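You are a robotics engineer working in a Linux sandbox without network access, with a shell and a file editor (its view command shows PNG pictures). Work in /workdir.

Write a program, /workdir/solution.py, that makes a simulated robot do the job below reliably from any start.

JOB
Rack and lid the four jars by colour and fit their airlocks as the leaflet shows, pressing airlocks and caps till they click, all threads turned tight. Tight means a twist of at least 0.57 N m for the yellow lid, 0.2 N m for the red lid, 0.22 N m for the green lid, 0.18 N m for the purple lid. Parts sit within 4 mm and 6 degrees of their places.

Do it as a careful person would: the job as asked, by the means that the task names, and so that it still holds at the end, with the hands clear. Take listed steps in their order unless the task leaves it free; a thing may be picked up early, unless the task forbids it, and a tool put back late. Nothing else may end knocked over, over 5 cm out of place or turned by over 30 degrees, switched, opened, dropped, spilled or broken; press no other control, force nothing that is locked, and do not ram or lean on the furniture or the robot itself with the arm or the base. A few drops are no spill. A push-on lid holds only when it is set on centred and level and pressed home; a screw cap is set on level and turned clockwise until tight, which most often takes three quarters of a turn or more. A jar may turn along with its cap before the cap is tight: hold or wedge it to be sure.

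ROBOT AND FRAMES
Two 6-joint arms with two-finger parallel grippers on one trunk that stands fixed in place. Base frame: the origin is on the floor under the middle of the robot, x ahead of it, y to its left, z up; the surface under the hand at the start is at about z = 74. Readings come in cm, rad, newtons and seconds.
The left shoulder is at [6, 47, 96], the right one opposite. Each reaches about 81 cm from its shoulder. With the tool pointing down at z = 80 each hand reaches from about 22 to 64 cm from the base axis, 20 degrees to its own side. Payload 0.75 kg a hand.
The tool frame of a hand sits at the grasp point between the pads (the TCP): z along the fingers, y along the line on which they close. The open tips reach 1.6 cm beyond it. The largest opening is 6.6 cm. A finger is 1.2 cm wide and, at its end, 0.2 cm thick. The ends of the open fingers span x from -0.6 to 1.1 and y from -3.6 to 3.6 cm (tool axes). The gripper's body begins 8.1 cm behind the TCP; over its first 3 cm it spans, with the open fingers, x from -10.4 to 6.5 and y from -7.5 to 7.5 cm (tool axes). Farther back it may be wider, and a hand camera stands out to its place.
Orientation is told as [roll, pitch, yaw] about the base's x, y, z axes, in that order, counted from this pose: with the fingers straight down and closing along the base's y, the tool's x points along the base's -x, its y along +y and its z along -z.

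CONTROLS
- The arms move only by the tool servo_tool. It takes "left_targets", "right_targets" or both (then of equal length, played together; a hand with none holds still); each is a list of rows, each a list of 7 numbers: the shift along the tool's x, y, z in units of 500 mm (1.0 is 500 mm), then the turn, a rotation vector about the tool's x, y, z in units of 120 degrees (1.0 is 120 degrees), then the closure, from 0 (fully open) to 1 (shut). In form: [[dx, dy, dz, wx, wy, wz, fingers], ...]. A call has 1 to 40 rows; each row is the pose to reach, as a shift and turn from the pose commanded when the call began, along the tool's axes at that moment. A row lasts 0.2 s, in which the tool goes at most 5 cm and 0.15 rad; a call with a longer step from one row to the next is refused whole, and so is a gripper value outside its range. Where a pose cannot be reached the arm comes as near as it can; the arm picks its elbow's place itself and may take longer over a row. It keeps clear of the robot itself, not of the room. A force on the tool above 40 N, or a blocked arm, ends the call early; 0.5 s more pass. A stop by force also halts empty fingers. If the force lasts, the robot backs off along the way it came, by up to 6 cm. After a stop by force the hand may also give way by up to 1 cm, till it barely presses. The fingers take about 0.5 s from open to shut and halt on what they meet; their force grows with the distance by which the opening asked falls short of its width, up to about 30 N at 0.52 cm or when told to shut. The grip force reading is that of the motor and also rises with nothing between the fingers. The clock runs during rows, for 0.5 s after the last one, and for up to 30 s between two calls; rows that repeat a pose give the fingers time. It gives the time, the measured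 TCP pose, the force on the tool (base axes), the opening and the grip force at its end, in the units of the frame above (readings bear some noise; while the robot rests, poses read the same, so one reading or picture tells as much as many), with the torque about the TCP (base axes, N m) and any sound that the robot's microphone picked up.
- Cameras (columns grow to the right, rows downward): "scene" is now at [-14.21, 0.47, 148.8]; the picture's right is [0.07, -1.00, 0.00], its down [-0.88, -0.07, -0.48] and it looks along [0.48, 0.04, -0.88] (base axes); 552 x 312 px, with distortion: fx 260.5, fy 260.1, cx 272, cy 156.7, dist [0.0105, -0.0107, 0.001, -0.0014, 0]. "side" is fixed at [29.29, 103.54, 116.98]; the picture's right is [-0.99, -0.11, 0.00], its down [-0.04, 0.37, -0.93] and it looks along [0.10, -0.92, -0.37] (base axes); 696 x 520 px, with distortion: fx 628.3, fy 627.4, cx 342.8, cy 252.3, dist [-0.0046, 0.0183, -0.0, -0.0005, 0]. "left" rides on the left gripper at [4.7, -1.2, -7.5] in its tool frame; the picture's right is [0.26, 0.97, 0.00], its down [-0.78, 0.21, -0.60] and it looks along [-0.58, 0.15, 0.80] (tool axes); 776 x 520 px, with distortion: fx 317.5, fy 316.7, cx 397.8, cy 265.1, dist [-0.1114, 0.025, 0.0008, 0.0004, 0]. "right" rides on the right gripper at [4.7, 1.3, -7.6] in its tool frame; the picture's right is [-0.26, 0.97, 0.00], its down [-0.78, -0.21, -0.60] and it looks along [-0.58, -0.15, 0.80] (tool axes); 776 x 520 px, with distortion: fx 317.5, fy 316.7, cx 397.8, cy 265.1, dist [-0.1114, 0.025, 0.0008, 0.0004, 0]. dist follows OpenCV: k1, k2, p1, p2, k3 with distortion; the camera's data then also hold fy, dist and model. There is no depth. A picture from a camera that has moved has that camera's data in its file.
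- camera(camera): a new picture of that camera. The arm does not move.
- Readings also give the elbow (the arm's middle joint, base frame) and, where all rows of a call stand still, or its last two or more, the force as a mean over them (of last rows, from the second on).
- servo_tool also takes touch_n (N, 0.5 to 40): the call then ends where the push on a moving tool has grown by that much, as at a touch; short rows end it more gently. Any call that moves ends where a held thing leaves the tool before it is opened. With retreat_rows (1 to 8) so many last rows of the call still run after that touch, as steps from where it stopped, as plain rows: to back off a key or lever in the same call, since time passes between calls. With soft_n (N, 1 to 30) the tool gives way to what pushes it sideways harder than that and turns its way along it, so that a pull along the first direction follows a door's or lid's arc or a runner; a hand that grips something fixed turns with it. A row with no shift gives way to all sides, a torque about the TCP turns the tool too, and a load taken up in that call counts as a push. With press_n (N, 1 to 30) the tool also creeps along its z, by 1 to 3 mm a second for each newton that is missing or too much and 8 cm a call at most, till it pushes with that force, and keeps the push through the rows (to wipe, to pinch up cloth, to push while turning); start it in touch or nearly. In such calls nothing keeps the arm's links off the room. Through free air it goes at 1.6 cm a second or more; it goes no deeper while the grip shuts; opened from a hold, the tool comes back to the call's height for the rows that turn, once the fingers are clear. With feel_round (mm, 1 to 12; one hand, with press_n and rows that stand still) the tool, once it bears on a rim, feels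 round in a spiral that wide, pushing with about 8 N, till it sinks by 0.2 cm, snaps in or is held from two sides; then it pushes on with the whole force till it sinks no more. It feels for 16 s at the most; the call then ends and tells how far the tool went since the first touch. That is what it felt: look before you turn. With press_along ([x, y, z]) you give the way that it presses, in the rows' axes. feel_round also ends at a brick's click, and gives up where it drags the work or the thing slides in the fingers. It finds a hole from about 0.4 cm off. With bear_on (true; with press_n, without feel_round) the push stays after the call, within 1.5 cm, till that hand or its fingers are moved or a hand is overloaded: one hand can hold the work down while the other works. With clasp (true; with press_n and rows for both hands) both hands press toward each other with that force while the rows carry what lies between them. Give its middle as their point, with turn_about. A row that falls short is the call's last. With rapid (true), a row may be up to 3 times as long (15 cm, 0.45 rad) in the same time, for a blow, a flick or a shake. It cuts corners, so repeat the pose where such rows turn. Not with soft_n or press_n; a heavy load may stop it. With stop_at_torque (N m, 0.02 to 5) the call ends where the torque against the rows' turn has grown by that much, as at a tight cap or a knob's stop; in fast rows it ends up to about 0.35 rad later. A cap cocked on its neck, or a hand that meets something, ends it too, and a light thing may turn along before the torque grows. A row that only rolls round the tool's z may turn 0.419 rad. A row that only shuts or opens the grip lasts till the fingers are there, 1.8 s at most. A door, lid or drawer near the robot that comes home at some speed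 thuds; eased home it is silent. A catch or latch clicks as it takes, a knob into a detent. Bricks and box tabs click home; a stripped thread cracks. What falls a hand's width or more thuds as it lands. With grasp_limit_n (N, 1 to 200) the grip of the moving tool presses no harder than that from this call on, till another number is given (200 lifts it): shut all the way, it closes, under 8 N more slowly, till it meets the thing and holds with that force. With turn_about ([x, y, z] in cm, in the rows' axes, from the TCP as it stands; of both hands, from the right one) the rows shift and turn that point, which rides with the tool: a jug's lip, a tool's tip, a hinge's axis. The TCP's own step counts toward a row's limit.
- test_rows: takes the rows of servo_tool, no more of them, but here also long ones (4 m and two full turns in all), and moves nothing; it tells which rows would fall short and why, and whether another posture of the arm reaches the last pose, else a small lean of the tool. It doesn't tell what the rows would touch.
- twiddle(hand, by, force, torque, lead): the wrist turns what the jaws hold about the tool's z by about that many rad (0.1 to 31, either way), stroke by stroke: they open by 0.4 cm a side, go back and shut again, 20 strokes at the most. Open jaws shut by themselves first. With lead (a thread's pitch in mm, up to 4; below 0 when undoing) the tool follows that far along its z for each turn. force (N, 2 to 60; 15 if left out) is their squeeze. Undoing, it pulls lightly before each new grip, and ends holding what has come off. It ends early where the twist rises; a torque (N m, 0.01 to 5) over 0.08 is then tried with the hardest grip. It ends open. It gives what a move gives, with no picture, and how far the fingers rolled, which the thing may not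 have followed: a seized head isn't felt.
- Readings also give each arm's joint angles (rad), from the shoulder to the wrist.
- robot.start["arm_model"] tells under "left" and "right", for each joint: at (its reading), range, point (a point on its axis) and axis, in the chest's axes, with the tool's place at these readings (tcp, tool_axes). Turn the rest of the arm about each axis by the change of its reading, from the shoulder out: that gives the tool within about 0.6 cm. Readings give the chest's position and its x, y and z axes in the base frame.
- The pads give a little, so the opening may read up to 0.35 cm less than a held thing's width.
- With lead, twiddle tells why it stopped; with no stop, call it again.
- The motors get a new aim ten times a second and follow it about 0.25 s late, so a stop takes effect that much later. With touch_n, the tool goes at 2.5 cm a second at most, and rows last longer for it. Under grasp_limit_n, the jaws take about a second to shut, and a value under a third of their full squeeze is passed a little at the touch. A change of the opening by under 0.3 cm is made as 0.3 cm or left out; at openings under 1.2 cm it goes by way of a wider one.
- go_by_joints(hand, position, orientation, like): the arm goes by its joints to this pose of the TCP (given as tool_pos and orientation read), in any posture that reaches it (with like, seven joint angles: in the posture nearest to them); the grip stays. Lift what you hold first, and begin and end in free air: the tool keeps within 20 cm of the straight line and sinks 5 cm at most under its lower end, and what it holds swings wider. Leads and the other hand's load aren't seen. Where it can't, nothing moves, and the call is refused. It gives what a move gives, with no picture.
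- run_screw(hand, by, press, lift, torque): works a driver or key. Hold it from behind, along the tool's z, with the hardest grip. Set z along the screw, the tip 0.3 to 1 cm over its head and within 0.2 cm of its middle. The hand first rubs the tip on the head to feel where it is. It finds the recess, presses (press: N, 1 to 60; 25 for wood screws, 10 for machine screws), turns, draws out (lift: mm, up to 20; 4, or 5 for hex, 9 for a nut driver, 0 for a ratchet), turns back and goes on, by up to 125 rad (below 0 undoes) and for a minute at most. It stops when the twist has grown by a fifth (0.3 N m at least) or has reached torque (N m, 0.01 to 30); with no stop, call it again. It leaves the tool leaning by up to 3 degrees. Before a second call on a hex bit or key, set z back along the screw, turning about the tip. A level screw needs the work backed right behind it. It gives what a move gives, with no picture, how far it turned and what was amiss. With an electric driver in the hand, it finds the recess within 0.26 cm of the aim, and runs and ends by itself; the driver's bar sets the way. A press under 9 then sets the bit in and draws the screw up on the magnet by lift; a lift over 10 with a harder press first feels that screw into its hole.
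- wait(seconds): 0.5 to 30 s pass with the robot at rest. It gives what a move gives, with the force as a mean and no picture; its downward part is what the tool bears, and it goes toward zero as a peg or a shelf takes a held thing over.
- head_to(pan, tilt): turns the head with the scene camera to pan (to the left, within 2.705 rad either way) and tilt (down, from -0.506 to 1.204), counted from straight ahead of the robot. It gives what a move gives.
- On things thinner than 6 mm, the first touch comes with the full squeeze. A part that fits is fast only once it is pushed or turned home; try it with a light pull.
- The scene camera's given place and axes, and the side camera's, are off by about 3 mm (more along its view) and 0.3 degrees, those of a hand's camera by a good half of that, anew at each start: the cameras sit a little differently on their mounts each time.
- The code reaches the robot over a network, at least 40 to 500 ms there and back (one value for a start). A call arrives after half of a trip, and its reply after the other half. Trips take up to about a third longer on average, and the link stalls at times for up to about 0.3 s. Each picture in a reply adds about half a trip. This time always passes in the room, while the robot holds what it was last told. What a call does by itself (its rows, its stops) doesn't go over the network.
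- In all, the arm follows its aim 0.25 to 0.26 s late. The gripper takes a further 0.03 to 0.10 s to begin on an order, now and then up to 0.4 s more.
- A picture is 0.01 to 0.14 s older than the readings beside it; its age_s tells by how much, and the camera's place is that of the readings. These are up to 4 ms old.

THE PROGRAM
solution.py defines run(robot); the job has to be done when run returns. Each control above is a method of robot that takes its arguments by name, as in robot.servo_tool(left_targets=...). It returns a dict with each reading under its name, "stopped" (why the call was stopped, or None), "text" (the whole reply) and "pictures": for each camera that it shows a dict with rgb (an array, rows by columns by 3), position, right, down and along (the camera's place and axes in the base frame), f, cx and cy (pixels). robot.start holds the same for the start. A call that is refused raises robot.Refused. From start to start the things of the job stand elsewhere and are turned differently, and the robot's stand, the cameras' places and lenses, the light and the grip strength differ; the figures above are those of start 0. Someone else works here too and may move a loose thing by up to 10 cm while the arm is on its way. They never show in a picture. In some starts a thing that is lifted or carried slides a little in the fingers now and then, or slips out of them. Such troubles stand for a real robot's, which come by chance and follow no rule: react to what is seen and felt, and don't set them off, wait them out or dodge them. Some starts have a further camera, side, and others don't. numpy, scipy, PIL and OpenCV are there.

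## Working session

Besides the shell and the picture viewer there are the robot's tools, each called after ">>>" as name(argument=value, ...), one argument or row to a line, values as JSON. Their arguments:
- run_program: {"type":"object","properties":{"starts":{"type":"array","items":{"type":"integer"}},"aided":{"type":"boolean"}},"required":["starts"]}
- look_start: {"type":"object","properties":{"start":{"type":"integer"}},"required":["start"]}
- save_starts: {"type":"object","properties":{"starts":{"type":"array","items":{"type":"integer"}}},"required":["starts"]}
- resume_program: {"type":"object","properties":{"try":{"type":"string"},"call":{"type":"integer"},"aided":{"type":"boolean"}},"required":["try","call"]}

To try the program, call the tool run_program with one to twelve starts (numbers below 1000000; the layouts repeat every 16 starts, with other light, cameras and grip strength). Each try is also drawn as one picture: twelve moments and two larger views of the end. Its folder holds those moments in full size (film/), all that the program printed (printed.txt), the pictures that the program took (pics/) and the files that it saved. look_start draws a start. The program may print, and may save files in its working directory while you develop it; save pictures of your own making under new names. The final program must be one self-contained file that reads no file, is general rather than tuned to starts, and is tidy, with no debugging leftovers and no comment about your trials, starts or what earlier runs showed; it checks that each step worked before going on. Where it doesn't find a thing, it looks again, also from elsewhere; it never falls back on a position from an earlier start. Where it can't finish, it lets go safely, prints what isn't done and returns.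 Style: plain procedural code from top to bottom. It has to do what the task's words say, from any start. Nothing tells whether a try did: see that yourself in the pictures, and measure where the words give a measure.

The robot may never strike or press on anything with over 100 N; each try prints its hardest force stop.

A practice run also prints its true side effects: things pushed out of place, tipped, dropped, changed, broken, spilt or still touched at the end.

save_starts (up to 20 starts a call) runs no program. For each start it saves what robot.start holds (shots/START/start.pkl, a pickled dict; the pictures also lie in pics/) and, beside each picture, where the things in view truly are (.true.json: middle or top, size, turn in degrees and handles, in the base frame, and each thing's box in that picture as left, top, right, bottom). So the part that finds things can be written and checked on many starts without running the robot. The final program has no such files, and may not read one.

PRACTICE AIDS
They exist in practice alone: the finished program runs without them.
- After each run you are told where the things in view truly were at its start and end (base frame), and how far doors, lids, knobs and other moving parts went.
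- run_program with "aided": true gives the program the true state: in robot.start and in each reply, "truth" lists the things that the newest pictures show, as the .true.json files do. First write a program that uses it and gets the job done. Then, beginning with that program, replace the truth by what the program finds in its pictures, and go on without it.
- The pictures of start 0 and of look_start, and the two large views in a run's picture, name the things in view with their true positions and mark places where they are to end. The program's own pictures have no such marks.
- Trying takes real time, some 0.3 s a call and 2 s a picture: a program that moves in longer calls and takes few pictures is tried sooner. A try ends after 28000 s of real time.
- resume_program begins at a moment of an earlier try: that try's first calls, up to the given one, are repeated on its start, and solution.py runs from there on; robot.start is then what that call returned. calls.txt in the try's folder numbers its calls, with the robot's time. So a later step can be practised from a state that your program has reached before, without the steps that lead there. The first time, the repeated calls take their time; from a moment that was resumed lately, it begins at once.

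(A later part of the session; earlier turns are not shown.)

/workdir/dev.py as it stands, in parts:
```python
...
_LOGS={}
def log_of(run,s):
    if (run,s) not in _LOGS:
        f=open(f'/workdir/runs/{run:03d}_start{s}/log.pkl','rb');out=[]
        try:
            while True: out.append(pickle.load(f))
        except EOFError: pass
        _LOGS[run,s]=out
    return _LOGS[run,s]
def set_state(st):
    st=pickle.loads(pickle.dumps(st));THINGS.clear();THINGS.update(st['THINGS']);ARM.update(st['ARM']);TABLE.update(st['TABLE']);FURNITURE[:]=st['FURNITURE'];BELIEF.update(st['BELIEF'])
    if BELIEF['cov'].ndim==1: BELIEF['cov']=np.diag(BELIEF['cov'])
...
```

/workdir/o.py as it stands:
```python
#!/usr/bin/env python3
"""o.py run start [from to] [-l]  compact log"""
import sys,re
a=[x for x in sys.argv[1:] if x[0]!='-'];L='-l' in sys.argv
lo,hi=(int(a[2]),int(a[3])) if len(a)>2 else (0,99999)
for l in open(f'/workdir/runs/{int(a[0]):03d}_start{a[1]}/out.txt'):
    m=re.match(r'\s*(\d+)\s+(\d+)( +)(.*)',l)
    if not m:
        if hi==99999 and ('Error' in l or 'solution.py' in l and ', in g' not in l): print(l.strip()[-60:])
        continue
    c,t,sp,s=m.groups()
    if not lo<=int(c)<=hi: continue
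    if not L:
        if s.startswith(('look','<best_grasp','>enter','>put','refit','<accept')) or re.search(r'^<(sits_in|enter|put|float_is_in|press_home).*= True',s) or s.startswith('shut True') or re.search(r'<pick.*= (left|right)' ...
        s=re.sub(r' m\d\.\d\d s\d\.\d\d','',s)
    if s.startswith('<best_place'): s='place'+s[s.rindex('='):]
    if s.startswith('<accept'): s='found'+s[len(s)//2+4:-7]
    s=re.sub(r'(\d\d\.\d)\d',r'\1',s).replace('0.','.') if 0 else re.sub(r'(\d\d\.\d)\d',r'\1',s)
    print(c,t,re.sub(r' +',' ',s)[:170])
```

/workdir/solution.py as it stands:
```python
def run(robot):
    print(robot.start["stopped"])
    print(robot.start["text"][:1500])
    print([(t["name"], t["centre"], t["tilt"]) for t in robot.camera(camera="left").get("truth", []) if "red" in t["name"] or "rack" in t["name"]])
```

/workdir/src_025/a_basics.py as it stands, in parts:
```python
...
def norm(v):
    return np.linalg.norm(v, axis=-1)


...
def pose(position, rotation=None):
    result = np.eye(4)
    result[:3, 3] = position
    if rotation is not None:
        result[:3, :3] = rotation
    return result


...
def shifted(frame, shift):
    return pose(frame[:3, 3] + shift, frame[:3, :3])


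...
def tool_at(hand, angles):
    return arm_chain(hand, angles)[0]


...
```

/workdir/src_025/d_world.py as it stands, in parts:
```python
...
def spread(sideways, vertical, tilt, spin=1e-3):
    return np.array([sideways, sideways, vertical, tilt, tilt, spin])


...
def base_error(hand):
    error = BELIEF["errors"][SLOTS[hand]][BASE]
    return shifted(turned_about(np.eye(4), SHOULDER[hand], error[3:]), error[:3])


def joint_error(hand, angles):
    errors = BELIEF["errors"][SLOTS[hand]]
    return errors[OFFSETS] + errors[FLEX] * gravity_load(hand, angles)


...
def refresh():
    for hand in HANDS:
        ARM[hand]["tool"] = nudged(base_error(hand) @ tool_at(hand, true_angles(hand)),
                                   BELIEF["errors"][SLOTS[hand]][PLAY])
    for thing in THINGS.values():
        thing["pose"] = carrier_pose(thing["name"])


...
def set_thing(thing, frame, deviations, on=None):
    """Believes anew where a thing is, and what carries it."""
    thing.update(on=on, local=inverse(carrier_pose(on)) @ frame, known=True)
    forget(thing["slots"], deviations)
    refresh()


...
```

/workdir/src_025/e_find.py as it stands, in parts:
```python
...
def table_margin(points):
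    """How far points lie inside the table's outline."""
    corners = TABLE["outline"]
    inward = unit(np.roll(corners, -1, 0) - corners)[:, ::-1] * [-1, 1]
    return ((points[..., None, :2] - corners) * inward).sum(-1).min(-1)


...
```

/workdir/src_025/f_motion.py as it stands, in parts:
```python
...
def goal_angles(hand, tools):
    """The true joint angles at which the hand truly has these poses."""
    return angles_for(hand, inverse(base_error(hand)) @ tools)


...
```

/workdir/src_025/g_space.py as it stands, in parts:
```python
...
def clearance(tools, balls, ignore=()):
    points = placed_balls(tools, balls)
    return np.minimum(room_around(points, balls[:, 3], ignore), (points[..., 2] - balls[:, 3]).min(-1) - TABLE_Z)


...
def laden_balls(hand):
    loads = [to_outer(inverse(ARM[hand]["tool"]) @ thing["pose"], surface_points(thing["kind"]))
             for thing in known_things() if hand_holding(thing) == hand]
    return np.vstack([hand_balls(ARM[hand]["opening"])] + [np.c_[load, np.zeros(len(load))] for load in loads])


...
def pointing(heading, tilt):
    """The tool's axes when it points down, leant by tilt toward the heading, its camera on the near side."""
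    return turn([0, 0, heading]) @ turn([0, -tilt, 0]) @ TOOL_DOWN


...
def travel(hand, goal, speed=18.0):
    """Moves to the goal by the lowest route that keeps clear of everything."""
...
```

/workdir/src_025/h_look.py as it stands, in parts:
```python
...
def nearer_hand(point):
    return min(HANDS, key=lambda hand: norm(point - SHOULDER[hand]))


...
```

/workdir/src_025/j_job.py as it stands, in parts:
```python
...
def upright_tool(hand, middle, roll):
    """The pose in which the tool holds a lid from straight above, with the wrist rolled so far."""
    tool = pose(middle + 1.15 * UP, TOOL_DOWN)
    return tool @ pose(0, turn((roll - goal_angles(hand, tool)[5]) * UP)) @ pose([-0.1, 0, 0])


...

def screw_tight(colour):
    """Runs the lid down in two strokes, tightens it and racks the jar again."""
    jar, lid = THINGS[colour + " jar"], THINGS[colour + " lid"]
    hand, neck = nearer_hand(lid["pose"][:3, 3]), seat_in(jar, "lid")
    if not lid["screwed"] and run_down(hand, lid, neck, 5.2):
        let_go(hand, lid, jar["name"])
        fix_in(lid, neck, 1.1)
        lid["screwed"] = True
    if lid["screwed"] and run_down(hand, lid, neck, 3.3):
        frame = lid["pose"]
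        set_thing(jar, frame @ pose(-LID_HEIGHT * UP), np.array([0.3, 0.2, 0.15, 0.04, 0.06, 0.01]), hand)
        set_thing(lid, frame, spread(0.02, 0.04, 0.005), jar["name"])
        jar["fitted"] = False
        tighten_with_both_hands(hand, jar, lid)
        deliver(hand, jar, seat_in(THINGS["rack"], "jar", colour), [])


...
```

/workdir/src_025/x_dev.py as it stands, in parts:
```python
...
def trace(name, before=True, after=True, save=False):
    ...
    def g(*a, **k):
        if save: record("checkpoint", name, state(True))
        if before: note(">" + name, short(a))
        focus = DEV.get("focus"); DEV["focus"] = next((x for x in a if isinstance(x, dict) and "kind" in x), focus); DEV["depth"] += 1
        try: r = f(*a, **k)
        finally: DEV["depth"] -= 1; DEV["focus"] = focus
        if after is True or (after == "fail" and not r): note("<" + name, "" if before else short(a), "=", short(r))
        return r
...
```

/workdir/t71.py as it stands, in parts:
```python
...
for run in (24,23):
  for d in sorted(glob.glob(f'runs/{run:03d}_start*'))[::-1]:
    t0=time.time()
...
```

>>> resume_program(
  try="025_start502",
  call=390,
  aided=true,
)

```text
start 502: the program ran to its end; ended at 653 s after 1 calls; force stops 0; side effects: none; picture: runs/027_start502/film.png
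truly, at the start (base frame, cm): jar rack middle [45.9, -2.5, 75.8], turned -89.0 degrees; yellow banded jar middle [53.4, 22.2, 80.5], turned -90.0 degrees; blue float middle [45.7, -26.0, 76.7], turned 67.0 degrees; red banded jar middle [52.8, 40.6, 80.5], turned 173.0 degrees; blue float middle [29.7, -36.4, 75.1], turned -91.0 degrees; green banded jar middle [44.6, 37.8, 80.5], turned -90.0 degrees; blue float middle [36.6, -34.0, 76.7], turned 176.0 degrees; purple banded jar middle [53.4, 30.0, 80.5], turned -90.0 degrees; blue float middle [45.5, -41.5, 76.7], turned -60.0 degrees; yellow lid middle [32.5, 30.5, 75.9], turned -53.0 degrees; clear airlock middle [53.1, -27.3, 79.8], turned -90.0 degrees; white dust cap middle [39.1, -27.3, 75.6], turned -90.0 degrees; red lid middle [44.6, 22.2, 75.9], turned -90.0 degrees; clear airlock middle [53.1, -33.1, 79.8], turned -90.0 degrees; white dust cap middle [31.8, -29.7, 75.6], turned 7.0 degrees; green lid middle [35.8, 22.2, 75.9], turned -90.0 degrees
truly, at the end (base frame, cm): jar rack middle [32.0, -1.9, 75.8], turned -90.0 degrees; yellow banded jar middle [32.6, 11.5, 80.5], turned -131.0 degrees; blue float middle [45.7, -26.0, 76.7], turned 67.0 degrees; red banded jar middle [28.8, 4.1, 83.1], turned -103.0 degrees; blue float middle [29.7, -36.4, 75.1], turned -91.0 degrees; green banded jar middle [32.7, -6.6, 80.5], turned -91.0 degrees; blue float middle [36.6, -34.0, 76.7], turned 176.0 degrees; purple banded jar middle [32.7, -15.4, 80.5], turned -12.0 degrees; blue float middle [45.5, -41.5, 76.7], turned -60.0 degrees; yellow lid middle [32.6, 11.5, 85.7], turned 83.0 degrees; clear airlock middle [53.1, -27.3, 79.8], turned -90.0 degrees; white dust cap middle [39.1, -27.3, 75.6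], turned -90.0 degrees; red lid middle [28.8, 4.1, 88.3], turned -151.0 degrees; clear airlock middle [53.1, -33.1, 79.8], turned -90.0 degrees; white dust cap middle [31.8, -29.7, 75.6], turned 7.0 degrees; green lid middle [32.7, -6.6, 86.2], turned -45.0 degrees
stopped in row 6 (left hand): the held thing left the tool; the commanded pose is now the measured one
t: 653.2
left_tool_pos: [27.42, 3.68, 101.29]
left_orientation: [-0.009, 0.011, -1.733]
left_ft_force: [5.3, -10.0, 5.9]
left_wrist_torque: [0.27, 0.16, 0.0]
left_grip_width: 0.0
left_finger_force: 16.6
left_joint angles: [1.112, 0.459, 0.0, 1.079, 0.0, 1.618, -0.623]
left_elbow: [14.3, 30.3, 120.31]
right_tool_pos: [27.65, -50.11, 104.78]
right_orientation: [-0.021, -0.068, 0.092]
right_ft_force: [-0.4, -0.6, -0.3]
right_wrist_torque: [-0.01, -0.01, 0.02]
right_grip_width: 6.61
right_finger_force: 0.1
right_joint angles: [-0.14, -0.513, 0.0, 2.096, -0.005, 1.489, -0.232]
right_elbow: [-3.51, -45.71, 125.12]
left joints allow a turn about the tool's z of: [2.443, -3.665]
chest position: [-0.01, -0.01, 96.01]
chest axes: [[1.0, 0.0, 0.0], [0.0, 1.0, 0.0], [0.0, 0.0, 1.0]]
head pan, tilt: [0.099, 0.998]
stopped in row 6 (left hand): the held thing left the tool; the commanded pose is now the measured one
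[('jar rack', [32.0, -1.9, 75.8], 0), ('red banded jar', [28.8, 4.1, 83.1], 0), ('red lid', [28.8, 4.1, 88.3], 0)]
```

```bash
cd /workdir; for f in runs/0{19,20,23,24}_start*/out.txt; do awk -v f=$(echo $f | cut -d/ -f2) '/>bring|>tighten|>put/{last=$3" "$4" "$5" "$6} / shut /{st=$2; sw=$5" "$6} /left the tool/{split(last,a,"("); print f, $1, "t="$2, "since shut", $2-st, sw, a[1], $6,$7}' $f; done
```

```text
019_start211 743 t=1288 since shut 38 2.01 33.2 >bring float 4 row 1
020_start322 384 t=663 since shut 11 5.2 30.0 >tighten_with_both_hands left green jar row 6
023_start403 374 t=681 since shut 11 5.08 33.0 >tighten_with_both_hands right green jar row 7
023_start405 364 t=646 since shut 11 5.1 33.2 >tighten_with_both_hands left red jar row 7
023_start406 345 t=559 since shut 12 5.1 32.6 >tighten_with_both_hands left red jar row 6
023_start410 540 t=1144 since shut 0 0.76 33.4 >bring airlock 2 row 6
023_start411 60 t=122 since shut 2 4.32 31.8 >put left purple jar row 5
024_start412 442 t=778 since shut 10 5.12 33.3 >tighten_with_both_hands right purple jar row 7
024_start424 108 t=191 since shut 0 4.26 33.1 >bring yellow jar row 6
```

```bash
cd /workdir; export OMP_NUM_THREADS=1; cat > t73.py <<'E'
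import glob,re,numpy as np
for f in sorted(glob.glob('runs/02[034]_start*/out.txt')):
    L=open(f).read().split('\n');out=[]
    for i,l in enumerate(L):
        if '>tighten_with' in l:
            seg=L[i+1:i+40];z=[]
            for x in seg:
                if 'left the tool' in x: z.append('LOST');break
                if '>put' in x or '>screw' in x or '>fit_one' in x: break
                if ' in(' in x: z.append(x.split(' in(')[1].split(')')[0].split(',')[2])
            out.append(l.split()[3][0]+l.split()[4][0]+':'+'/'.join(z[:1]+z[2:3]))
    print(f.split('/')[1],' '.join(out))
E
python3 t73.py; ./o.py 23 405 352 366 | cut -c1-220
```

```text
020_start320 ly:6.34/6.34 lr:6.37/6.35 lg:6.38/6.33 rp:6.57/6.45
020_start321 ly:6.42/6.48 lr:6.41/6.42 rg:6.37/6.37 rp:6.32/6.34
020_start322 ly:6.47/6.51 lr:6.50/6.49 lg:LOST rp:6.42/6.44
020_start323 ly:6.36/6.42 lr:6.53/6.56 rg:6.32/6.34 rp:6.44/6.45
020_start327 ly:6.50/6.54 lr:6.47/6.47 rg:6.43/6.41 rp:6.41/6.37
020_start328 ly:6.34/6.35 lr:6.30/6.28 lg:6.37/6.34 rp:6.47/6.54
020_start330 ly:6.42/6.43 lr:6.44/6.41 lg:6.38/6.38 rp:6.47/6.45
020_start331 ly:6.44/6.44 lr:6.45/6.41 lg:6.44/6.40 rp:6.42/6.42
020_start332 ly:6.50/6.52 lr:6.43/6.41 rg:6.39/6.42 rp:6.37/6.42
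020_start333 ly:6.32/6.35 lr:6.41/6.43 rg:6.44/6.46 rp:6.60/6.53
020_start334 ly:6.37/6.39 lr:6.24/6.24 rg:6.39/6.43 rp:6.38/6.40
020_start335 ly:6.38/6.36 lr:6.50/6.50 lg:6.26/6.27 rp:6.41/6.34
023_start400 ly:6.39/6.41 lr:6.49/6.50 lg:6.57/6.51 rp:6.42/6.36
023_start401 ly:6.42/6.42 lr:6.42/6.38 rg:6.58/6.56 rp:6.54/6.53
023_start402 ly:6.31/6.35 lr:6.49/6.46 lg:6.26/6.24 rp:6.50/6.51
023_start403 ly:6.57/6.58 lr:6.10/6.10 rg:LOST rg:6.43/6.41 rp:6.44/6.42
023_start404 ly:6.47/6.51 lr:6.46/6.46 rg:6.28/6.23 rp:6.47/6.43
023_start405 ly:6.27/6.30 lr:LOST lr:6.33/6.32 lg:6.47/6.46 lp:6.52/6.51
023_start406 ly:6.52/6.55 lr:LOST lr:6.10/6.13 rg:6.47/6.48 rp:6.41/6.48
023_start407 ly:6.47/6.51 lr:6.49/6.52 rg:6.42/6.39 rp:6.32/6.30
023_start408 ly:6.48/6.50 lr:6.56/6.57 lg:6.25/6.24 rp:6.59/6.52
023_start409 ly:6.40/6.39 lr:6.39/6.34 lg:6.53/6.52 rp:6.41/6.44
023_start410 ly:6.44/6.42 lr:6.33/6.32 lg:6.60/6.60 rp:6.65/6.41
023_start411 ly:6.34/6.36 lr:6.45/6.45 lg:6.30/6.31 rp:6.47/6.48
024_start412 ly:6.31/6.36 lr:6.40/6.43 rg:6.24/6.26 rp:LOST rp:6.46/6.43
024_start413 ly:6.41/6.46 lr:6.34/6.36 rg:6.31/6.34 rp:6.30/6.30
024_start414 ly:6.51/6.56 lr:6.33/6.36 rg:6.29/6.29 rp:6.38/6.39
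024_start415 ly:6.39/6.39 lr:6.50/6.50 lg:6.48/6.46 rp:6.45/6.33
024_start416 ly:6.34/6.34 lr:6.39/6.39 lg:6.34/6.35 rp:6.50/6.45
024_start418 ly:6.55/6.59 lr:6.45/6.44 lg:6.31/6.34 rp:6.50/6.48
024_start419 ly:6.37/6.41 lr:6.39/6.39 rg:6.48/6.43 rp:6.37/6.32
024_start421 ly:6.38/6.43 lr:6.48/6.48 lg:6.52/6.52 lp:6.51/6.51
024_start422 ly:6.46/6.47 lr:6.42/6.43 rg:6.45/6.42 rp:6.53/6.55
024_start424 ly:6.39/6.40 lr:6.45/6.43 lg:6.52/6.51 rp:6.59/6.65
024_start425 ly:6.37/6.34 lr:6.28/6.24 lg:6.36/6.35 rp:6.78/6.46
024_start426 ly:6.37/6.36 lr:6.53/6.51 lg:6.47/6.46 rp:6.61/6.56
363 646 >tighten_with_both_hands left red jar(32.0,22.3,80.5) t1 err(0.07,0.09,0.07) T0 red lid(32.0,22.2,85.7) t1 err(-0.03,0.01,0.07) T1
364 646 !! stopped in row 7 (left hand): the held thing left the tool; the commanded pose is now the measured one [] [[-0.6, -0.5, -1.0], [1.1, -0.2, 0.7]]
364 648 <follow 1 0.00 = False
364 648 <lose red jar(31.8,22.4,84.5) t1 = None
364 648 >fit_one jar
364 648 >search 
```

```bash
cd /workdir; export OMP_NUM_THREADS=1; cat > t74.py <<'E'
exec(open("dev.py").read())
for run,s,c in ((23,405,364),(23,403,374),(24,412,442),(23,411,60)):
    L=log_of(run,s)
    for r in L:
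        if r[1]=='servo_tool' and c-2<=r[0]<=c:
            h=[k for k in r[2] if 'targets' in k][0].split('_')[0];rows=np.array(r[2][h+'_targets'])
            print(s,r[0],h,'t',r[3]['t'],r[3][h+'_tool_pos'],r[3][h+'_grip_width'],r[3][h+'_finger_force'],r[3]['stopped'] and r[3]['stopped'][:20],len(rows))
            if r[0]==c: print(np.c_[rows[:8,:3]*50,rows[:8,3:6]*120].T)
E
python3 t74.py
```

```text
405 362 left t 643.8 [31.77, 22.21, 87.08] 5.1 33.2 None 14
405 363 left t 645.5 [31.77, 22.2, 87.1] 5.1 32.9 None 5
405 364 left t 648.0 [31.58, 22.25, 91.02] 0.0 19.3 stopped in row 7 (le 7
[[-0.06 -0.12 -0.17 -0.43 -0.44 -0.44 -0.28]
 [ 0.01  0.01  0.02  0.18  0.16  0.16  0.03]
 [-0.87 -1.73 -2.58 -4.26 -5.07 -5.07 -4.37]
 [-0.03 -0.07 -0.11 -0.98 -0.96 -0.96 -0.26]
 [ 0.03 -0.06 -0.15 -1.16 -1.17 -1.17 -0.42]
 [ 0.15  0.19  0.23  0.34  0.38  0.38  0.32]]
403 372 right t 678.9 [33.82, -3.71, 86.45] 5.08 32.8 None 14
403 373 right t 680.6 [33.81, -3.7, 86.45] 5.08 32.4 None 5
403 374 right t 683.1 [33.74, -3.76, 90.04] 0.0 20.1 stopped in row 7 (ri 7
[[-0.02 -0.04 -0.06 -0.24 -0.22 -0.22 -0.1 ]
 [ 0.01  0.   -0.    0.09  0.04  0.04 -0.02]
 [-0.91 -1.82 -2.73 -4.78 -5.58 -5.58 -4.62]
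 [-0.09 -0.18 -0.27 -1.18 -1.18 -1.18 -0.49]
 [ 0.   -0.1  -0.2  -1.22 -1.23 -1.23 -0.46]
 [ 0.19  0.22  0.26  0.36  0.4   0.4   0.32]]
412 440 right t 776.9 [33.35, -12.51, 86.65] 5.12 33.4 None 14
412 441 right t 778.5 [33.34, -12.52, 86.66] 5.12 32.7 None 5
412 442 right t 781.1 [33.24, -12.67, 90.27] 0.0 16.5 stopped in row 7 (ri 7
[[-0.04 -0.09 -0.13 -0.38 -0.39 -0.39 -0.22]
 [ 0.03  0.05  0.08  0.25  0.24  0.24  0.13]
 [-0.89 -1.77 -2.65 -4.52 -5.32 -5.32 -4.49]
 [-0.07 -0.14 -0.21 -1.04 -1.03 -1.03 -0.41]
 [-0.1  -0.2  -0.29 -1.37 -1.37 -1.37 -0.56]
 [ 0.12  0.13  0.14  0.18  0.2   0.2   0.16]]
411 58 left t 121.9 [47.99, 40.44, 89.84] 4.32 31.5 None 6
411 60 left t 124.9 [47.94, 40.13, 100.83] 0.0 23.7 stopped in row 5 (le 14
[[ -1.13  -2.22  -3.3   -4.38  -5.45  -5.65  -7.1   -9.11]
 [ -0.04  -0.08  -0.13  -0.17  -0.22  -0.45  -1.27  -2.66]
 [ -2.31  -4.39  -6.48  -8.56 -10.65  -9.1   -8.38  -7.36]
 [ -0.36  -0.29  -0.22  -0.15  -0.07   1.24   1.38   1.72]
 [ -0.17  -0.29  -0.39  -0.48  -0.57   0.62   1.04   1.67]
 [  0.41   0.46   0.52   0.58   0.65   0.17   0.3    0.5 ]]
```

```bash
cd /workdir; cat > solution.py <<'E'
def run(robot):
    print(robot.start["text"][:200], robot.start["text"][-60:])
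    print([(t["name"], t["centre"], t["tilt"]) for t in robot.camera(camera="scene").get("truth", []) if "red" in t["name"] or "rack" in t["name"]])
E
cat src/e_find.py
```

```text
# ---------------------------------------------------------------- finding things

TABLE = {"outline": np.array([[19, -75], [95, -75], [95, 90], [19, 90]], np.float32), "leaflet": None}
FURNITURE = []
CARRIERS = ("rack", "board", "holder")
PARTS = ("jar", "lid", "airlock", "float", "cap")
SITS_ON = {"lid": "jar", "airlock": "lid", "cap": "airlock"}
ON_THE_TABLE = spread(0.8, 0.02, 0.001, 0.045)


def ground_grid(xs, ys, z):
    x, y = np.meshgrid(xs, ys, indexing="ij")
    return np.stack([x, y, np.full(x.shape, z)], -1)


def table_margin(points):
    """How far points lie inside the table's outline."""
    corners = TABLE["outline"]
    inward = unit(np.roll(corners, -1, 0) - corners)[:, ::-1] * [-1, 1]
    return ((points[..., None, :2] - corners) * inward).sum(-1).min(-1)


def wood_colour(view):
    """How warm wood looks in this picture, and the tint and the brightness of the pale table top."""
    points = ground_grid(np.arange(20, 90), np.arange(-70, 90), TABLE_Z)
    pixels = project(view, points)
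    rgb = sample(view["rgb"], pixels)[in_sight(view, pixels) & (table_margin(points) > 2)]
    rgb = np.vstack([rgb[warmth_of(rgb) > 0.4], [215, 170, 110]])
    red, blue = chroma(rgb)
    return np.median(red - blue), np.percentile(red + blue, 25), np.percentile(rgb[:, 1], 70)


def colour_map(view, colour):
    if colour not in view:
        if colour in ("wood", "pale wood", "clear"):
            (red, blue), (warmth, tint, pale) = chroma(view["rgb"]), wood_colour(view)
            view["wood"] = ramp(red - blue - warmth, -0.24, -0.12)
            view["pale wood"] = ramp(view["rgb"][..., 1] / pale, 0.68, 0.85) * view["wood"]
            view["clear"] = ((1 - view["wood"]) * ramp(view["rgb"][..., 1], 55, 75)
                             * ramp(-abs(red + blue - tint - 0.15), -0.4, -0.3) * ramp(red - blue, -0.4, -0.25))
        else:
            view[colour] = likeness(view["rgb"], colour)
    return view[colour].astype(np.float32)


def without_specks(mask, height, width):
    return cv2.morphologyEx(np.uint8(mask), cv2.MORPH_OPEN, np.ones((height, width)))


def without_gaps(mask, size):
    return cv2.morphologyEx(np.uint8(mask), cv2.MORPH_CLOSE, np.ones((size, size)))


def largest_patch(mask):
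    _, labels, stats, _ = cv2.connectedComponentsWithStats(without_specks(mask, 3, 3))
    return labels == 1 + np.argmax(np.r_[stats[1:, 4], 0])


def find_table(view):
    """Notes the table's outline and the leaflet that leans on it."""
    points = ground_grid(np.arange(19, 100, 0.5), np.arange(-80, 100, 0.5), TABLE_Z)
    pixels = project(view, points)
    wood = largest_patch((sample(colour_map(view, "wood"), pixels) > 0.6) & in_sight(view, pixels))
    if wood.sum() > 5000:
        TABLE["outline"] = cv2.convexHull(cv2.boxPoints(cv2.minAreaRect(np.float32(points[wood][:, :2]))))[:, 0]
    paper = without_gaps(sample(colour_map(view, "clear"), pixels) > 0.6, 3)
    paper = points[largest_patch(without_specks(paper, 1, 25) * (table_margin(points) > 3))]
    if len(paper) > 300:
        foot = paper[paper[:, 0] < paper[:, 0].min() + 5]
        low, high = foot.min(0), foot.max(0)
        FURNITURE.append(({"drums": [], "boxes": [([7, 0, 12], [7, (high[1] - low[1]) / 2 + 2, 16])]},
                          pose([low[0] - 0.7, (low[1] + high[1]) / 2, TABLE_Z], turn([0, 33 * DEG, 0]))))


def carrier_marks(kind):
    """Points on a rack or board with the colour that is there (weight 1) or is not (weight -1)."""
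    if kind == "rack":
        return [([[x + side, -3.8, 1.8] for side in (-2, 0, 2)], colour, 1) for colour, x in SOCKET_X.items()]
    half_x, half_y, top = SHAPES[kind]["boxes"][0][1]
    return [(np.vstack([np.linspace(a, b, 12)[1:-1] + 1.3 * weight * out
                        for a, b, out in rectangle_sides(-top * UP, half_x, half_y)]), "pale wood", weight)
            for weight in (1, -1)]


def carrier_guesses(view, thing, ys):
    """Poses of the rack or a board, with its middle in this range of y, that suit the colours; the likeliest first."""
    middles = ground_grid(np.arange(26, 64, 0.8), ys, TABLE_Z + SHAPES[thing["kind"]]["half"]).reshape(-1, 1, 3)
    marks, tries = carrier_marks(thing["kind"]), []
    maps = {colour: cv2.GaussianBlur(colour_map(view, colour), (0, 0), 1.5) for _, colour, _ in marks}
    for yaw in np.arange(-126, -53, 3) * DEG:
        worth = sum(weight * sample(maps[colour], project(view, middles + points @ turn([0, 0, yaw]).T)).mean(1)
                    for points, colour, weight in marks) / sum(weight > 0 for _, _, weight in marks)
        tries.append((worth.max(), pose(middles[np.argmax(worth), 0], turn([0, 0, yaw]))))
    return [frame for worth, frame in sorted(tries, key=lambda found: -found[0]) if worth > 0.25]


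def find_carrier(view, thing, ys):
    for frame in carrier_guesses(view, thing, ys)[:1]:
        set_thing(thing, frame, ON_THE_TABLE)
        if thing["kind"] == "rack":
            correct_belief(view, [thing])


def find_rack_again(view):
    """Believes the rack to have moved only if its edges match clearly better somewhere else."""
    rack = rate(view, THINGS["rack"])
    guesses = carrier_guesses(view, rack, rack["pose"][1, 3] + np.arange(-12, 12, 0.8))
    best = max([rack] + [fit_alone(view, rack, frame, ON_THE_TABLE, (12, 6, 3)) for frame in guesses], key=merit)
    if best["share"] > 0.25 and best["match"] > max(SURE_MATCH["rack"], rack["match"]) + 0.15:
        set_thing(rack, best["pose"], ON_THE_TABLE)
        correct_belief(view, [rack])
        rate(view, rack)


def support_heights(point, radius):
    """The heights of what lies under a disc about the point."""
    spots = point + radius * np.array([[0, 0, 0], [1, 0, 0], [-1, 0, 0], [0, 1, 0], [0, -1, 0]])
    heights = np.full(len(spots), TABLE_Z)
    for thing in known_things():
        for middle, half in SHAPES[thing["kind"]]["boxes"]:
            over = (abs(to_inner(thing["pose"], spots) - middle) < half)[:, :2].all(1)
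            heights[over] = np.maximum(heights[over], TABLE_Z + SHAPES[thing["kind"]]["half"] + middle[2] + half[2])
    return heights


def leaning_axes(tilt, count):
    angle = np.linspace(0, 2 * np.pi, count, endpoint=False)
    return list(np.c_[np.sin(tilt) * np.cos(angle), np.sin(tilt) * np.sin(angle), np.full(count, np.cos(tilt))])


def resting_height(kind, axis):
    """How high a part's middle is over a flat support."""
    return max(radius * norm(axis[:2]) - min(low * axis[2], high * axis[2])
               for radius, low, high in SHAPES[kind]["drums"])


def seated_poses(kind):
    """Ways in which a part could stand or lean in a seat of its kind."""
    if "jar" in kind:
        stances = [(UP, 0), (UP, 2.2)] + [(axis, 1) for axis in leaning_axes(22 * DEG, 8)]
        return [pose(to_outer(THINGS["rack"]["pose"], [x, SOCKET_Y, lift - 0.8]) + 5.5 * axis, turn_onto(UP, axis))
                for x in SOCKET_X.values() for axis, lift in stances]
    stances = [(UP, -0.8)] + [(axis, -0.4) for axis in leaning_axes(14 * DEG, 5)]
    mouths = [other["pose"] @ pose(SHAPES[other["kind"]]["half"] * UP) for other in known_things()
              if other["kind"] == SITS_ON.get(kind) and other["pose"][2, 2] > 0.5 and not hand_holding(other)]
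    return [mouth @ pose((SHAPES[kind]["half"] + lift) * axis, turn_onto(UP, axis))
            for mouth in mouths for axis, lift in stances]


def resting_poses(view, kind, pixel):
    """Ways in which a part could rest so that the middle of its colour shows at this pixel."""
    axes = [UP] + leaning_axes(90 * DEG, 24 if SHAPES[kind]["half"] > 4 else 16)
    axes += (leaning_axes(25 * DEG, 6) + [-UP]) * (kind in ("lid", "cap"))
    poses = []
    for frame in seated_poses(kind):
        colour = to_outer(frame, COLOUR_MIDDLE[kind] * UP)
        if norm(point_at_height(view, pixel, colour[2]) - colour) < 3:
            poses.append(frame)
    for axis in axes:
        lift = 1.8 if kind == "airlock" and axis[2] == 1 else resting_height(kind, axis)
        to_colour = COLOUR_MIDDLE[kind] * axis
        for level in TABLE_Z + np.array([0, 1, 3.6, 4]):
            middle = point_at_height(view, pixel, level + lift + to_colour[2]) - to_colour
            if abs(support_heights(middle, 0.8) - level).min() < 0.1 and (lift != 1.8 or level > 77):
                poses.append(pose(middle, turn_onto(UP, axis)))
    return poses


def coloured_outlines(view, kind, frame):
    """Convex outlines, in pixels, that together cover the part's colour."""
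    circle = np.array(leaning_axes(90 * DEG, 16))
    if kind == "lidded jar":
        return coloured_outlines(view, "jar", frame) + coloured_outlines(view, "lid", frame @ pose(LID_HEIGHT * UP))
    if kind == "jar":
        low, high = (project(view, to_outer(frame, 2.81 * circle + z * UP)) for z in (-0.3, 1.88))
        facing = (circle + np.roll(circle, 1, 0)) @ to_inner(frame, view["frame"][:3, 3]) / 2
        groups = [np.array([low[i - 1], low[i], high[i], high[i - 1]]) for i in range(16)
                  if facing[i] >= min(2.8, facing.max())]
    elif kind == "rack":
        groups = [project(view, to_outer(frame, [a for a, _, _ in rectangle_sides(np.array([x, -3.8, 1.8]), 2.9, 1.1)]))
                  for x in SOCKET_X.values()]
    else:
        groups = [project(view, to_outer(frame, np.vstack([radius * circle + z * UP for z in (low, high)])))
                  for radius, low, high in SHAPES[kind]["drums"]]
    return [cv2.convexHull(np.float32(np.clip(group, -3000, 3000)))[:, 0] for group in groups]


def painted(size, outlines):
    canvas = np.zeros(size, np.uint8)
    for outline in outlines:
        cv2.fillConvexPoly(canvas, np.int32(outline * 16), 1, shift=4)
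    return canvas


def unexplained(view, thing):
    """From -1 to 1: where the picture has this part's colour, leaving out what is hidden or taken by others."""
    outlines = [outline for other in known_things() if other is not thing
                for outline in coloured_outlines(view, other["kind"], other["pose"])]
    free = (view["hidden"] | cv2.dilate(painted(view["hidden"].shape, outlines), np.ones((3, 3)))) == 0
    if "on table" not in view:
        height, width = free.shape
        points = point_at_height(view, np.mgrid[1:height:4, 1:width:4][::-1].transpose(1, 2, 0), TABLE_Z)
        fine = (table_margin(points) > 1).ravel()
        for solid, frame in FURNITURE:
            fine &= ~blocks_sight(solid, frame, points.reshape(-1, 3), view["frame"][:3, 3], 0.3)
        view["on table"] = cv2.resize(np.uint8(fine.reshape(points.shape[:2])), (width, height))
    return (2 * colour_map(view, thing["colour"]) * view["on table"] - 1) * free


def slide_onto(view, signs, kind, frame, reach):
    """Slides a resting pose to where its colour best covers the signs. Returns the worth and that pose."""
    outlines = coloured_outlines(view, kind, frame)
    low, high = np.vstack(outlines).min(0), np.vstack(outlines).max(0)
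    scale = min(1.0, 36 / (high - low).max())
    size, border = np.int32((high - low) * scale) + 9, int(reach * scale) + 2
    inside = painted(size[::-1], [(outline - low) * scale + 4 for outline in outlines])
    rim = cv2.dilate(inside, np.ones((7, 7))) - cv2.dilate(inside, np.ones((3, 3)))
    window = cv2.warpAffine(signs, np.c_[np.eye(2) * scale, 4 + border - low * scale],
                            tuple(map(int, size + 2 * border)))
    worth = cv2.matchTemplate(window, np.float32(0.65 * inside / inside.sum() - 0.35 * rim / rim.sum()), cv2.TM_CCORR)
    _, best, _, spot = cv2.minMaxLoc(worth)
    pixel = project(view, frame[:3, 3]) + (np.array(spot) - border) / scale
    return best, pose(point_at_height(view, pixel, frame[2, 3]), frame[:3, :3])


def colour_patches(view, signs, kind):
    """Middle and extent, in pixels, of each patch of colour that is large enough to be this part."""
    speck = 2 if view["camera"] == "scene" else 4
    _, _, stats, middles = cv2.connectedComponentsWithStats(without_gaps(without_specks(signs > 0, speck, speck), 5))
    patches = []
    for (_, _, width, height, area), middle in sorted(zip(stats[1:], middles[1:]), key=lambda patch: -patch[0][4]):
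        distance = norm(point_at_height(view, middle, TABLE_Z + 3) - view["frame"][:3, 3])
        if area * (distance / view["lens"][0]) ** 2 > (1.2 if kind == "float" or view["camera"] == "scene" else 3):
            patches.append((middle, max(width, height), distance))
    return patches[:8]


def fit_alone(view, thing, frame, deviations, reaches=(7, 4, 3)):
    """A copy of the thing, moved from this pose onto the picture's edges, and rated."""
    trial, total = dict(thing, pose=frame), np.zeros(6)
    axes = np.kron(np.eye(2), carrier_pose(thing["on"])[:3, :3])
    for reach in reaches:
        edges = matched_edges(view, trial, reach)
        if edges:
            step = solve_edges(pose_slopes(edges, trial["pose"][:3, 3]), edges["offset"], edges["score"],
                               axes / deviations ** 2 @ axes.T, -total, reach / 2, 1.2)[0]
            total += step
            trial["pose"] = nudged(trial["pose"], step)
    return rate(view, trial)


def merit(fit):
    return fit["match"] * fit["share"] ** 0.3


def best_sighting(view, thing, signs, middle, extent):
    """The likeliest resting pose of the part at one patch of its colour, if any is convincing."""
    kind = thing["kind"]
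    tries = sorted((slide_onto(view, signs, kind, frame, extent / 3) for frame in resting_poses(view, kind, middle)),
                   key=lambda found: -found[0] - 0.08 * (found[1][2, 2] > 0.99))
    fits = [dict(fit_alone(view, thing, frame, spread(0.4, 0.2, 0.12, 0.12)), cover=worth)
            for worth, frame in tries[:8] if worth > 0.3]
    best = max(fits, default=None, key=lambda fit: merit(fit) + 0.5 * fit["cover"] + 0.06 * (fit["pose"][2, 2] > 0.99))
    return best if best and best["share"] > 0.5 and best["match"] > FIRST_MATCH[kind] else None


def missing_parts(kinds):
    return [thing for thing in THINGS.values() if thing["kind"] in kinds and not (thing["known"] or thing["on"])]


def is_lidded(thing):
    return any(other["on"] == thing["name"] and other["kind"] == "lid" for other in THINGS.values())


def as_a_whole(thing):
    """A copy of the thing whose shape takes in the lid that is screwed on it."""
    return dict(thing, kind="lidded jar" if is_lidded(thing) else thing["kind"])


def find_parts(view):
    """Looks in a hand's picture for all the parts that are missing."""
    for kind, colour in dict.fromkeys((thing["kind"], thing["colour"]) for thing in missing_parts(PARTS)):
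        barren = [np.full(2, -99)]
        for thing in [thing for thing in missing_parts([kind]) if thing["colour"] == colour]:
            signs = unexplained(view, thing)
            for middle, extent, distance in colour_patches(view, signs, kind):
                if distance < 48 and norm(np.array(barren) - middle).min() > 3:
                    found = (is_lidded(thing) and best_sighting(view, as_a_whole(thing), signs, middle, extent)
                             or best_sighting(view, thing, signs, middle, extent))
                    if found:
                        accept_sighting(view, thing, found)
                        break
                    barren.append(middle)
            else:
                break


def accept_sighting(view, thing, found):
    for other in known_things():
        alike = other["kind"] == thing["kind"] and other["colour"] == thing["colour"] and other["on"] is None
        if alike and norm(other["pose"][:3, 3] - found["pose"][:3, 3]) < 1.3 * SHAPES[thing["kind"]]["radius"]:
            other["known"] = False
    frame, tilt = found["pose"], 0.15
    if thing["kind"] == "float" and frame[2, 2] > 0.9:
        frame, tilt = pose(frame[:3, 3]), 0.01
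    set_thing(thing, frame, spread(0.6, 0.45, tilt, tilt))
    riders = [other for other in THINGS.values() if other["on"] == thing["name"]]
    for rider in riders:
        rider["known"] = True
    correct_belief(view, [thing] + riders)
    for rider in riders:
        if is_absent(rate(view, rider)):
            lose(rider)
    thing.update(way_up=float(frame[2, 2] > 0.9), fitted=False)
    check_way_up(view, rate(view, thing))


def flipped(thing):
    """The thing's pose end for end, about the middle of what shows best."""
    middle = {"jar": 0.79, "airlock": 1.7, "lid": -0.15}.get(thing["kind"], 0.0)
    return thing["pose"] @ pose([0, 0, 2 * middle], np.diag([1.0, -1.0, -1.0]))


def fits_both_ways(view, thing):
    return [fit_alone(view, thing, frame, spread(0.2, 0.2, 0.05, 0.05), (4, 3))
            for frame in (thing["pose"], flipped(thing))]


def arc_pixels(view, frame, points):
    """Pixels of points, given in a part's frame, as they sweep a way round its axis."""
    return project(view, to_outer(frame, [points @ turn(angle * UP) for angle in np.linspace(-0.7, 0.7, 11)]))


def float_evidence(view, thing, eye):
    """A float has a seam round its top, and its open end looks darker than its closed one."""
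    near, end, upright = unit(eye * [1, 1, 0]) * 1.06, np.sign(eye[2]) * UP, abs(thing["pose"][2, 2])
    heights = np.outer(np.linspace(1.1, 1.65, 12), UP)
    pixels = np.array([arc_pixels(view, thing["pose"], near + sign * heights) for sign in (1, -1)])
    light = sample(view["rgb"], pixels)[..., 1:].mean((1, 3)) + 8
    banks = np.minimum(np.maximum.accumulate(light, 1), np.maximum.accumulate(light[:, ::-1], 1)[:, ::-1])
    seam = np.clip(25 * np.subtract(*(banks / light).max(1)), -1, 1) * (upright < 0.6)
    at_end, at_side = sample(view["rgb"], project(view, to_outer(thing["pose"], [1.7 * end, near])))[:, 2] + 8
    closed = np.clip(1.5 * np.log(at_end / at_side / (0.3 + 0.7 * upright)), -0.6, 0.6) * (0.5 + 0.5 * upright)
    return in_sight(view, pixels).all() * (seam + end[2] * closed * ramp(unit(eye - 1.7 * end) @ end, 0.35, 0.55))


def jar_evidence(view, thing, eye):
    """A jar's foot looks dark, and its rim shows at the other end; both tell most from the side."""
    upper, heights = unit((unit(eye) + thing["pose"][2, :3]) * [1, 1, 0]) * 2.7, np.linspace(5.6, 6.5, 10)
    pixels = np.array([arc_pixels(view, thing["pose"], upper + np.outer(0.79 + sign * heights, UP))
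                       for sign in (-1, 1)])
    foot, beyond_mouth = np.median(sample(view["rgb"], pixels).mean(-1).min(-1), 1) + 8
    dark_foot = in_sight(view, pixels).all() * np.clip(1.5 * np.log(beyond_mouth / foot), -1, 1)
    rim = np.clip(3 * np.subtract(*(fit["match"] for fit in fits_both_ways(view, thing))), -0.6, 0.6)
    return (dark_foot + rim) * (1 - 0.7 * ramp(abs(unit(eye)[2]), 0.5, 0.75))


def airlock_evidence(view, thing):
    """An airlock's stem shows at its foot."""
    stems = []
    for fit in fits_both_ways(view, thing):
        edges = matched_edges(view, fit, 4)
        scores = edges["score"][edges["number"] == STEM_EDGE].max(1) if edges else []
        stems.append((np.sum(scores) + 0.8) / (len(scores) + 2))
    return np.clip(2.2 * (stems[0] - stems[1]), -1, 1)


def skirt_evidence(view, thing, eye):
    """The inside of a lid's or cap's skirt is darker than its rim."""
    radius, low, high = SHAPES[thing["kind"]]["drums"][0]
    far, level = -unit(eye * [1, 1, 0]), (high if eye[2] > 0 else low) * UP
    pixels = arc_pixels(view, thing["pose"], np.outer(radius - np.linspace(0.75, 0.08, 12), far) + level)
    light = np.log(sample(view["rgb"], pixels).mean(-1) + 8)
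    rim_step = np.median((light[:, 4:] - light[:, :-4]).max(1))
    closed = np.clip(2 - rim_step / (0.14 if thing["kind"] == "lid" else 0.085), -2, 2)
    return in_sight(view, pixels).all() * np.sign(eye[2]) * closed * ramp(abs(unit(eye)[2]), 0.3, 0.55)


def way_up_evidence(view, thing):
    """Above 0 if the part's top is at the end believed."""
    if thing["kind"] == "airlock":
        return airlock_evidence(view, thing)
    judge = {"float": float_evidence, "jar": jar_evidence}.get(thing["kind"], skirt_evidence)
    return judge(view, thing, to_inner(thing["pose"], view["frame"][:3, 3]))


def check_way_up(view, thing):
    doubtful = thing["kind"] in ("lid", "float", "cap") or (thing["pose"][2, 2] < 0.6 and not is_lidded(thing))
    if doubtful and thing["share"] > 0.5 and thing["match"] > 0.55 * SURE_MATCH[thing["kind"]]:
        thing["way_up"] = min(thing["way_up"] + way_up_evidence(view, thing), 3.0)
        if thing["way_up"] < 0:
            thing.update(local=flipped(thing), way_up=-thing["way_up"])
            loosen(thing, spread(0.2, 0.1, 0.05, 0.05))
            refresh()


def rate(view, thing):
    """Notes which share of the thing's edges the picture can show, and how well those match."""
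    edges = matched_edges(view, thing, 4)
    thing.update(share=edges["share"] if edges else 0.0, match=match_of(edges) if edges else 0.0)
    return thing


def is_absent(thing):
    return thing["share"] > 0.5 and thing["match"] < 0.2
```

>>> resume_program(
  try="025_start502",
  call=391,
  aided=true,
)

```text
start 502: the program ran to its end; ended at 658 s after 1 calls; force stops 0; side effects: none; picture: runs/028_start502/film.png
truly, at the start (base frame, cm): jar rack middle [45.9, -2.5, 75.8], turned -89.0 degrees; yellow banded jar middle [53.4, 22.2, 80.5], turned -90.0 degrees; blue float middle [45.7, -26.0, 76.7], turned 67.0 degrees; red banded jar middle [52.8, 40.6, 80.5], turned 173.0 degrees; blue float middle [29.7, -36.4, 75.1], turned -91.0 degrees; green banded jar middle [44.6, 37.8, 80.5], turned -90.0 degrees; blue float middle [36.6, -34.0, 76.7], turned 176.0 degrees; purple banded jar middle [53.4, 30.0, 80.5], turned -90.0 degrees; blue float middle [45.5, -41.5, 76.7], turned -60.0 degrees; yellow lid middle [32.5, 30.5, 75.9], turned -53.0 degrees; clear airlock middle [53.1, -27.3, 79.8], turned -90.0 degrees; white dust cap middle [39.1, -27.3, 75.6], turned -90.0 degrees; red lid middle [44.6, 22.2, 75.9], turned -90.0 degrees; clear airlock middle [53.1, -33.1, 79.8], turned -90.0 degrees; white dust cap middle [31.8, -29.7, 75.6], turned 7.0 degrees; green lid middle [35.8, 22.2, 75.9], turned -90.0 degrees
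truly, at the end (base frame, cm): jar rack middle [32.0, -1.9, 75.8], turned -90.0 degrees; yellow banded jar middle [32.6, 11.5, 80.5], turned -131.0 degrees; blue float middle [45.7, -26.0, 76.7], turned 67.0 degrees; red banded jar middle [28.8, 4.1, 83.1], turned -103.0 degrees; blue float middle [29.7, -36.4, 75.1], turned -91.0 degrees; green banded jar middle [32.7, -6.6, 80.5], turned -91.0 degrees; blue float middle [36.6, -34.0, 76.7], turned 176.0 degrees; purple banded jar middle [32.7, -15.4, 80.5], turned -12.0 degrees; blue float middle [45.5, -41.5, 76.7], turned -60.0 degrees; yellow lid middle [32.6, 11.5, 85.7], turned 83.0 degrees; clear airlock middle [53.1, -27.3, 79.8], turned -90.0 degrees; white dust cap middle [39.1, -27.3, 75.6], turned -90.0 degrees; red lid middle [28.8, 4.1, 88.3], turned -151.0 degrees; clear airlock middle [53.1, -33.1, 79.8], turned -90.0 degrees; white dust cap middle [31.8, -29.7, 75.6], turned 7.0 degrees; green lid middle [32.7, -6.6, 86.2], turned -45.0 degrees
t: 657.4
left_tool_pos: [27.47, 50.1, 106.18]
left_orientation: [0.035, -0.115, -0.033]
left_ft_force: [3.5, 0.6, 4.2]
left_wrist_torque: [0.02, 0.0, 0.0]
left_grip_width: 0.0
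left_finger_force: 16.6
 , 1.0, 0.0], [0.0, 0.0, 1.0]]
head pan, tilt: [0.099, 0.998]
[('jar rack', [32.0, -1.9, 75.8], 0), ('red banded jar', [28.8, 4.1, 83.1], 0), ('red lid', [28.8, 4.1, 88.3], 0)]
```

```bash
cd /workdir; export OMP_NUM_THREADS=1; cat > t75.py <<'E'
exec(open("dev.py").read())
# plan the carry to the two-handed pose and back, for each jar
def follow(paths,*a):
    global PATH;PATH=paths;return True
def trip(hand,goal):
    if not travel(hand,goal): return 'FAIL'
    T=np.array([base_error(hand)@tool_at(hand,a) for a in PATH[hand]]);balls=laden_balls(hand)
    mid=T@np.array([0,0,6.3,1]);st=norm(T[:,:3,3]-19.98*T[:,:3,2]-SHOULDER[hand]).max()
    return 'x%.0f m%.0f z%.0f c%.1f s%.0f'%(mid[:,0].min(),table_margin(mid[:,:3]).min(),T[:,2,3].max(),clearance(T,balls).min(),st)
seen=set()
for run in (24,23):
  for d in sorted(glob.glob(f'runs/{run:03d}_start*')):
    s=int(d.split('start')[1])
    if s%16 in seen: continue
    seen.add(s%16);L=log_of(run,s);st=[r for r in L if r[1]=='checkpoint' and r[2]=='screw_tight'][0][3];out=[]
    for c in COLOURS:
        set_state(st);jar,lid=THINGS[c+' jar'],THINGS[c+' lid'];hand=nearer_hand(lid['pose'][:3,3]);side=np.sign(SHOULDER[hand][1])
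        tool=upright_tool(hand,lid['pose'][:3,3]-0.4*UP,0.7)
        def put_at(t):
            a=goal_angles(hand,t);ARM[hand]['angles']=a-joint_error(hand,a);refresh()
        put_at(tool);ARM[hand]['opening']=5.1;set_thing(jar,jar['pose'],spread(.1,.1,.01),hand);put_at(shifted(tool,4*UP))
        out.append(hand[0]+' '+trip(hand,pose([37,3*side,102],pointing(-90*DEG*side,33*DEG))))
    print(s,' | '.join(out),flush=True);_LOGS.clear()
E
python3 t75.py
```

```text
412 l x34 m11 z105 c2.5 s52 | l x33 m10 z102 c2.5 s55 | r x33 m10 z102 c2.5 s56 | r x34 m11 z102 c2.1 s51
413 l x33 m10 z102 c2.2 s51 | l x32 m9 z102 c2.5 s53 | r x32 m9 z102 c2.0 s56 | r x33 m10 z102 c2.2 s52
414 l x33 m10 z102 c2.2 s51 | l x32 m9 z102 c2.5 s56 | r x32 m9 z102 c2.3 s54 | r x33 m10 z105 c2.5 s52
415 l x33 m10 z102 c2.5 s51 | l x33 m10 z102 c2.3 s51 | l x32 m9 z102 c2.5 s55 | r x31 m8 z102 c2.5 s53
416 l x33 m13 z102 c2.4 s51 | l x33 m13 z102 c2.2 s51 | l x32 m12 z102 c2.3 s53 | r x29 m10 z102 c2.5 s54
418 l x33 m10 z102 c2.2 s51 | l x33 m10 z102 c2.2 s52 | l x32 m9 z102 c2.4 s56 | r x32 m9 z102 c2.5 s54
419 l x33 m10 z102 c2.2 s51 | l x31 m9 z102 c2.4 s53 | r x26 m3 z108 c2.1 s55 | r x32 m10 z102 c2.2 s51
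421 l x33 m11 z102 c2.5 s51 | l x33 m11 z102 c2.4 s51 | l x33 m11 z102 c2.2 s51 | l x33 m11 z102 c1.8 s53
422 l x33 m10 z102 c2.2 s52 | l x26 m3 z102 c2.3 s54 | r x32 m9 z102 c2.5 s54 | r x33 m10 z102 c2.0 s51
424 l x32 m10 z102 c2.4 s51 | l x32 m10 z102 c2.1 s51 | l x31 m9 z102 c2.5 s53 | r x31 m8 z102 c2.5 s55
425 l x33 m11 z102 c2.3 s51 | l x33 m11 z102 c2.2 s51 | l x32 m10 z102 c2.5 s56 | r x32 m10 z102 c2.5 s54
426 l x32 m11 z102 c2.3 s51 | l x33 m11 z102 c2.3 s51 | l x26 m4 z102 c2.5 s53 | r x32 m11 z102 c2.5 s54
401 l x33 m10 z102 c2.1 s51 | l x32 m9 z102 c2.3 s53 | r x26 m3 z102 c2.1 s53 | r x33 m10 z102 c2.2 s52
404 l x33 m9 z102 c2.2 s51 | l x32 m9 z102 c2.5 s54 | r x32 m9 z102 c2.4 s56 | r x33 m10 z102 c2.2 s51
407 l x33 m10 z102 c2.1 s51 | l x32 m9 z102 c2.3 s54 | r x32 m9 z102 c2.2 s56 | r x33 m10 z102 c2.1 s51
411 l x33 m10 z102 c2.3 s51 | l x33 m11 z102 c2.2 s51 | l x32 m10 z102 c2.5 s56 | r x31 m9 z102 c2.5 s53
```

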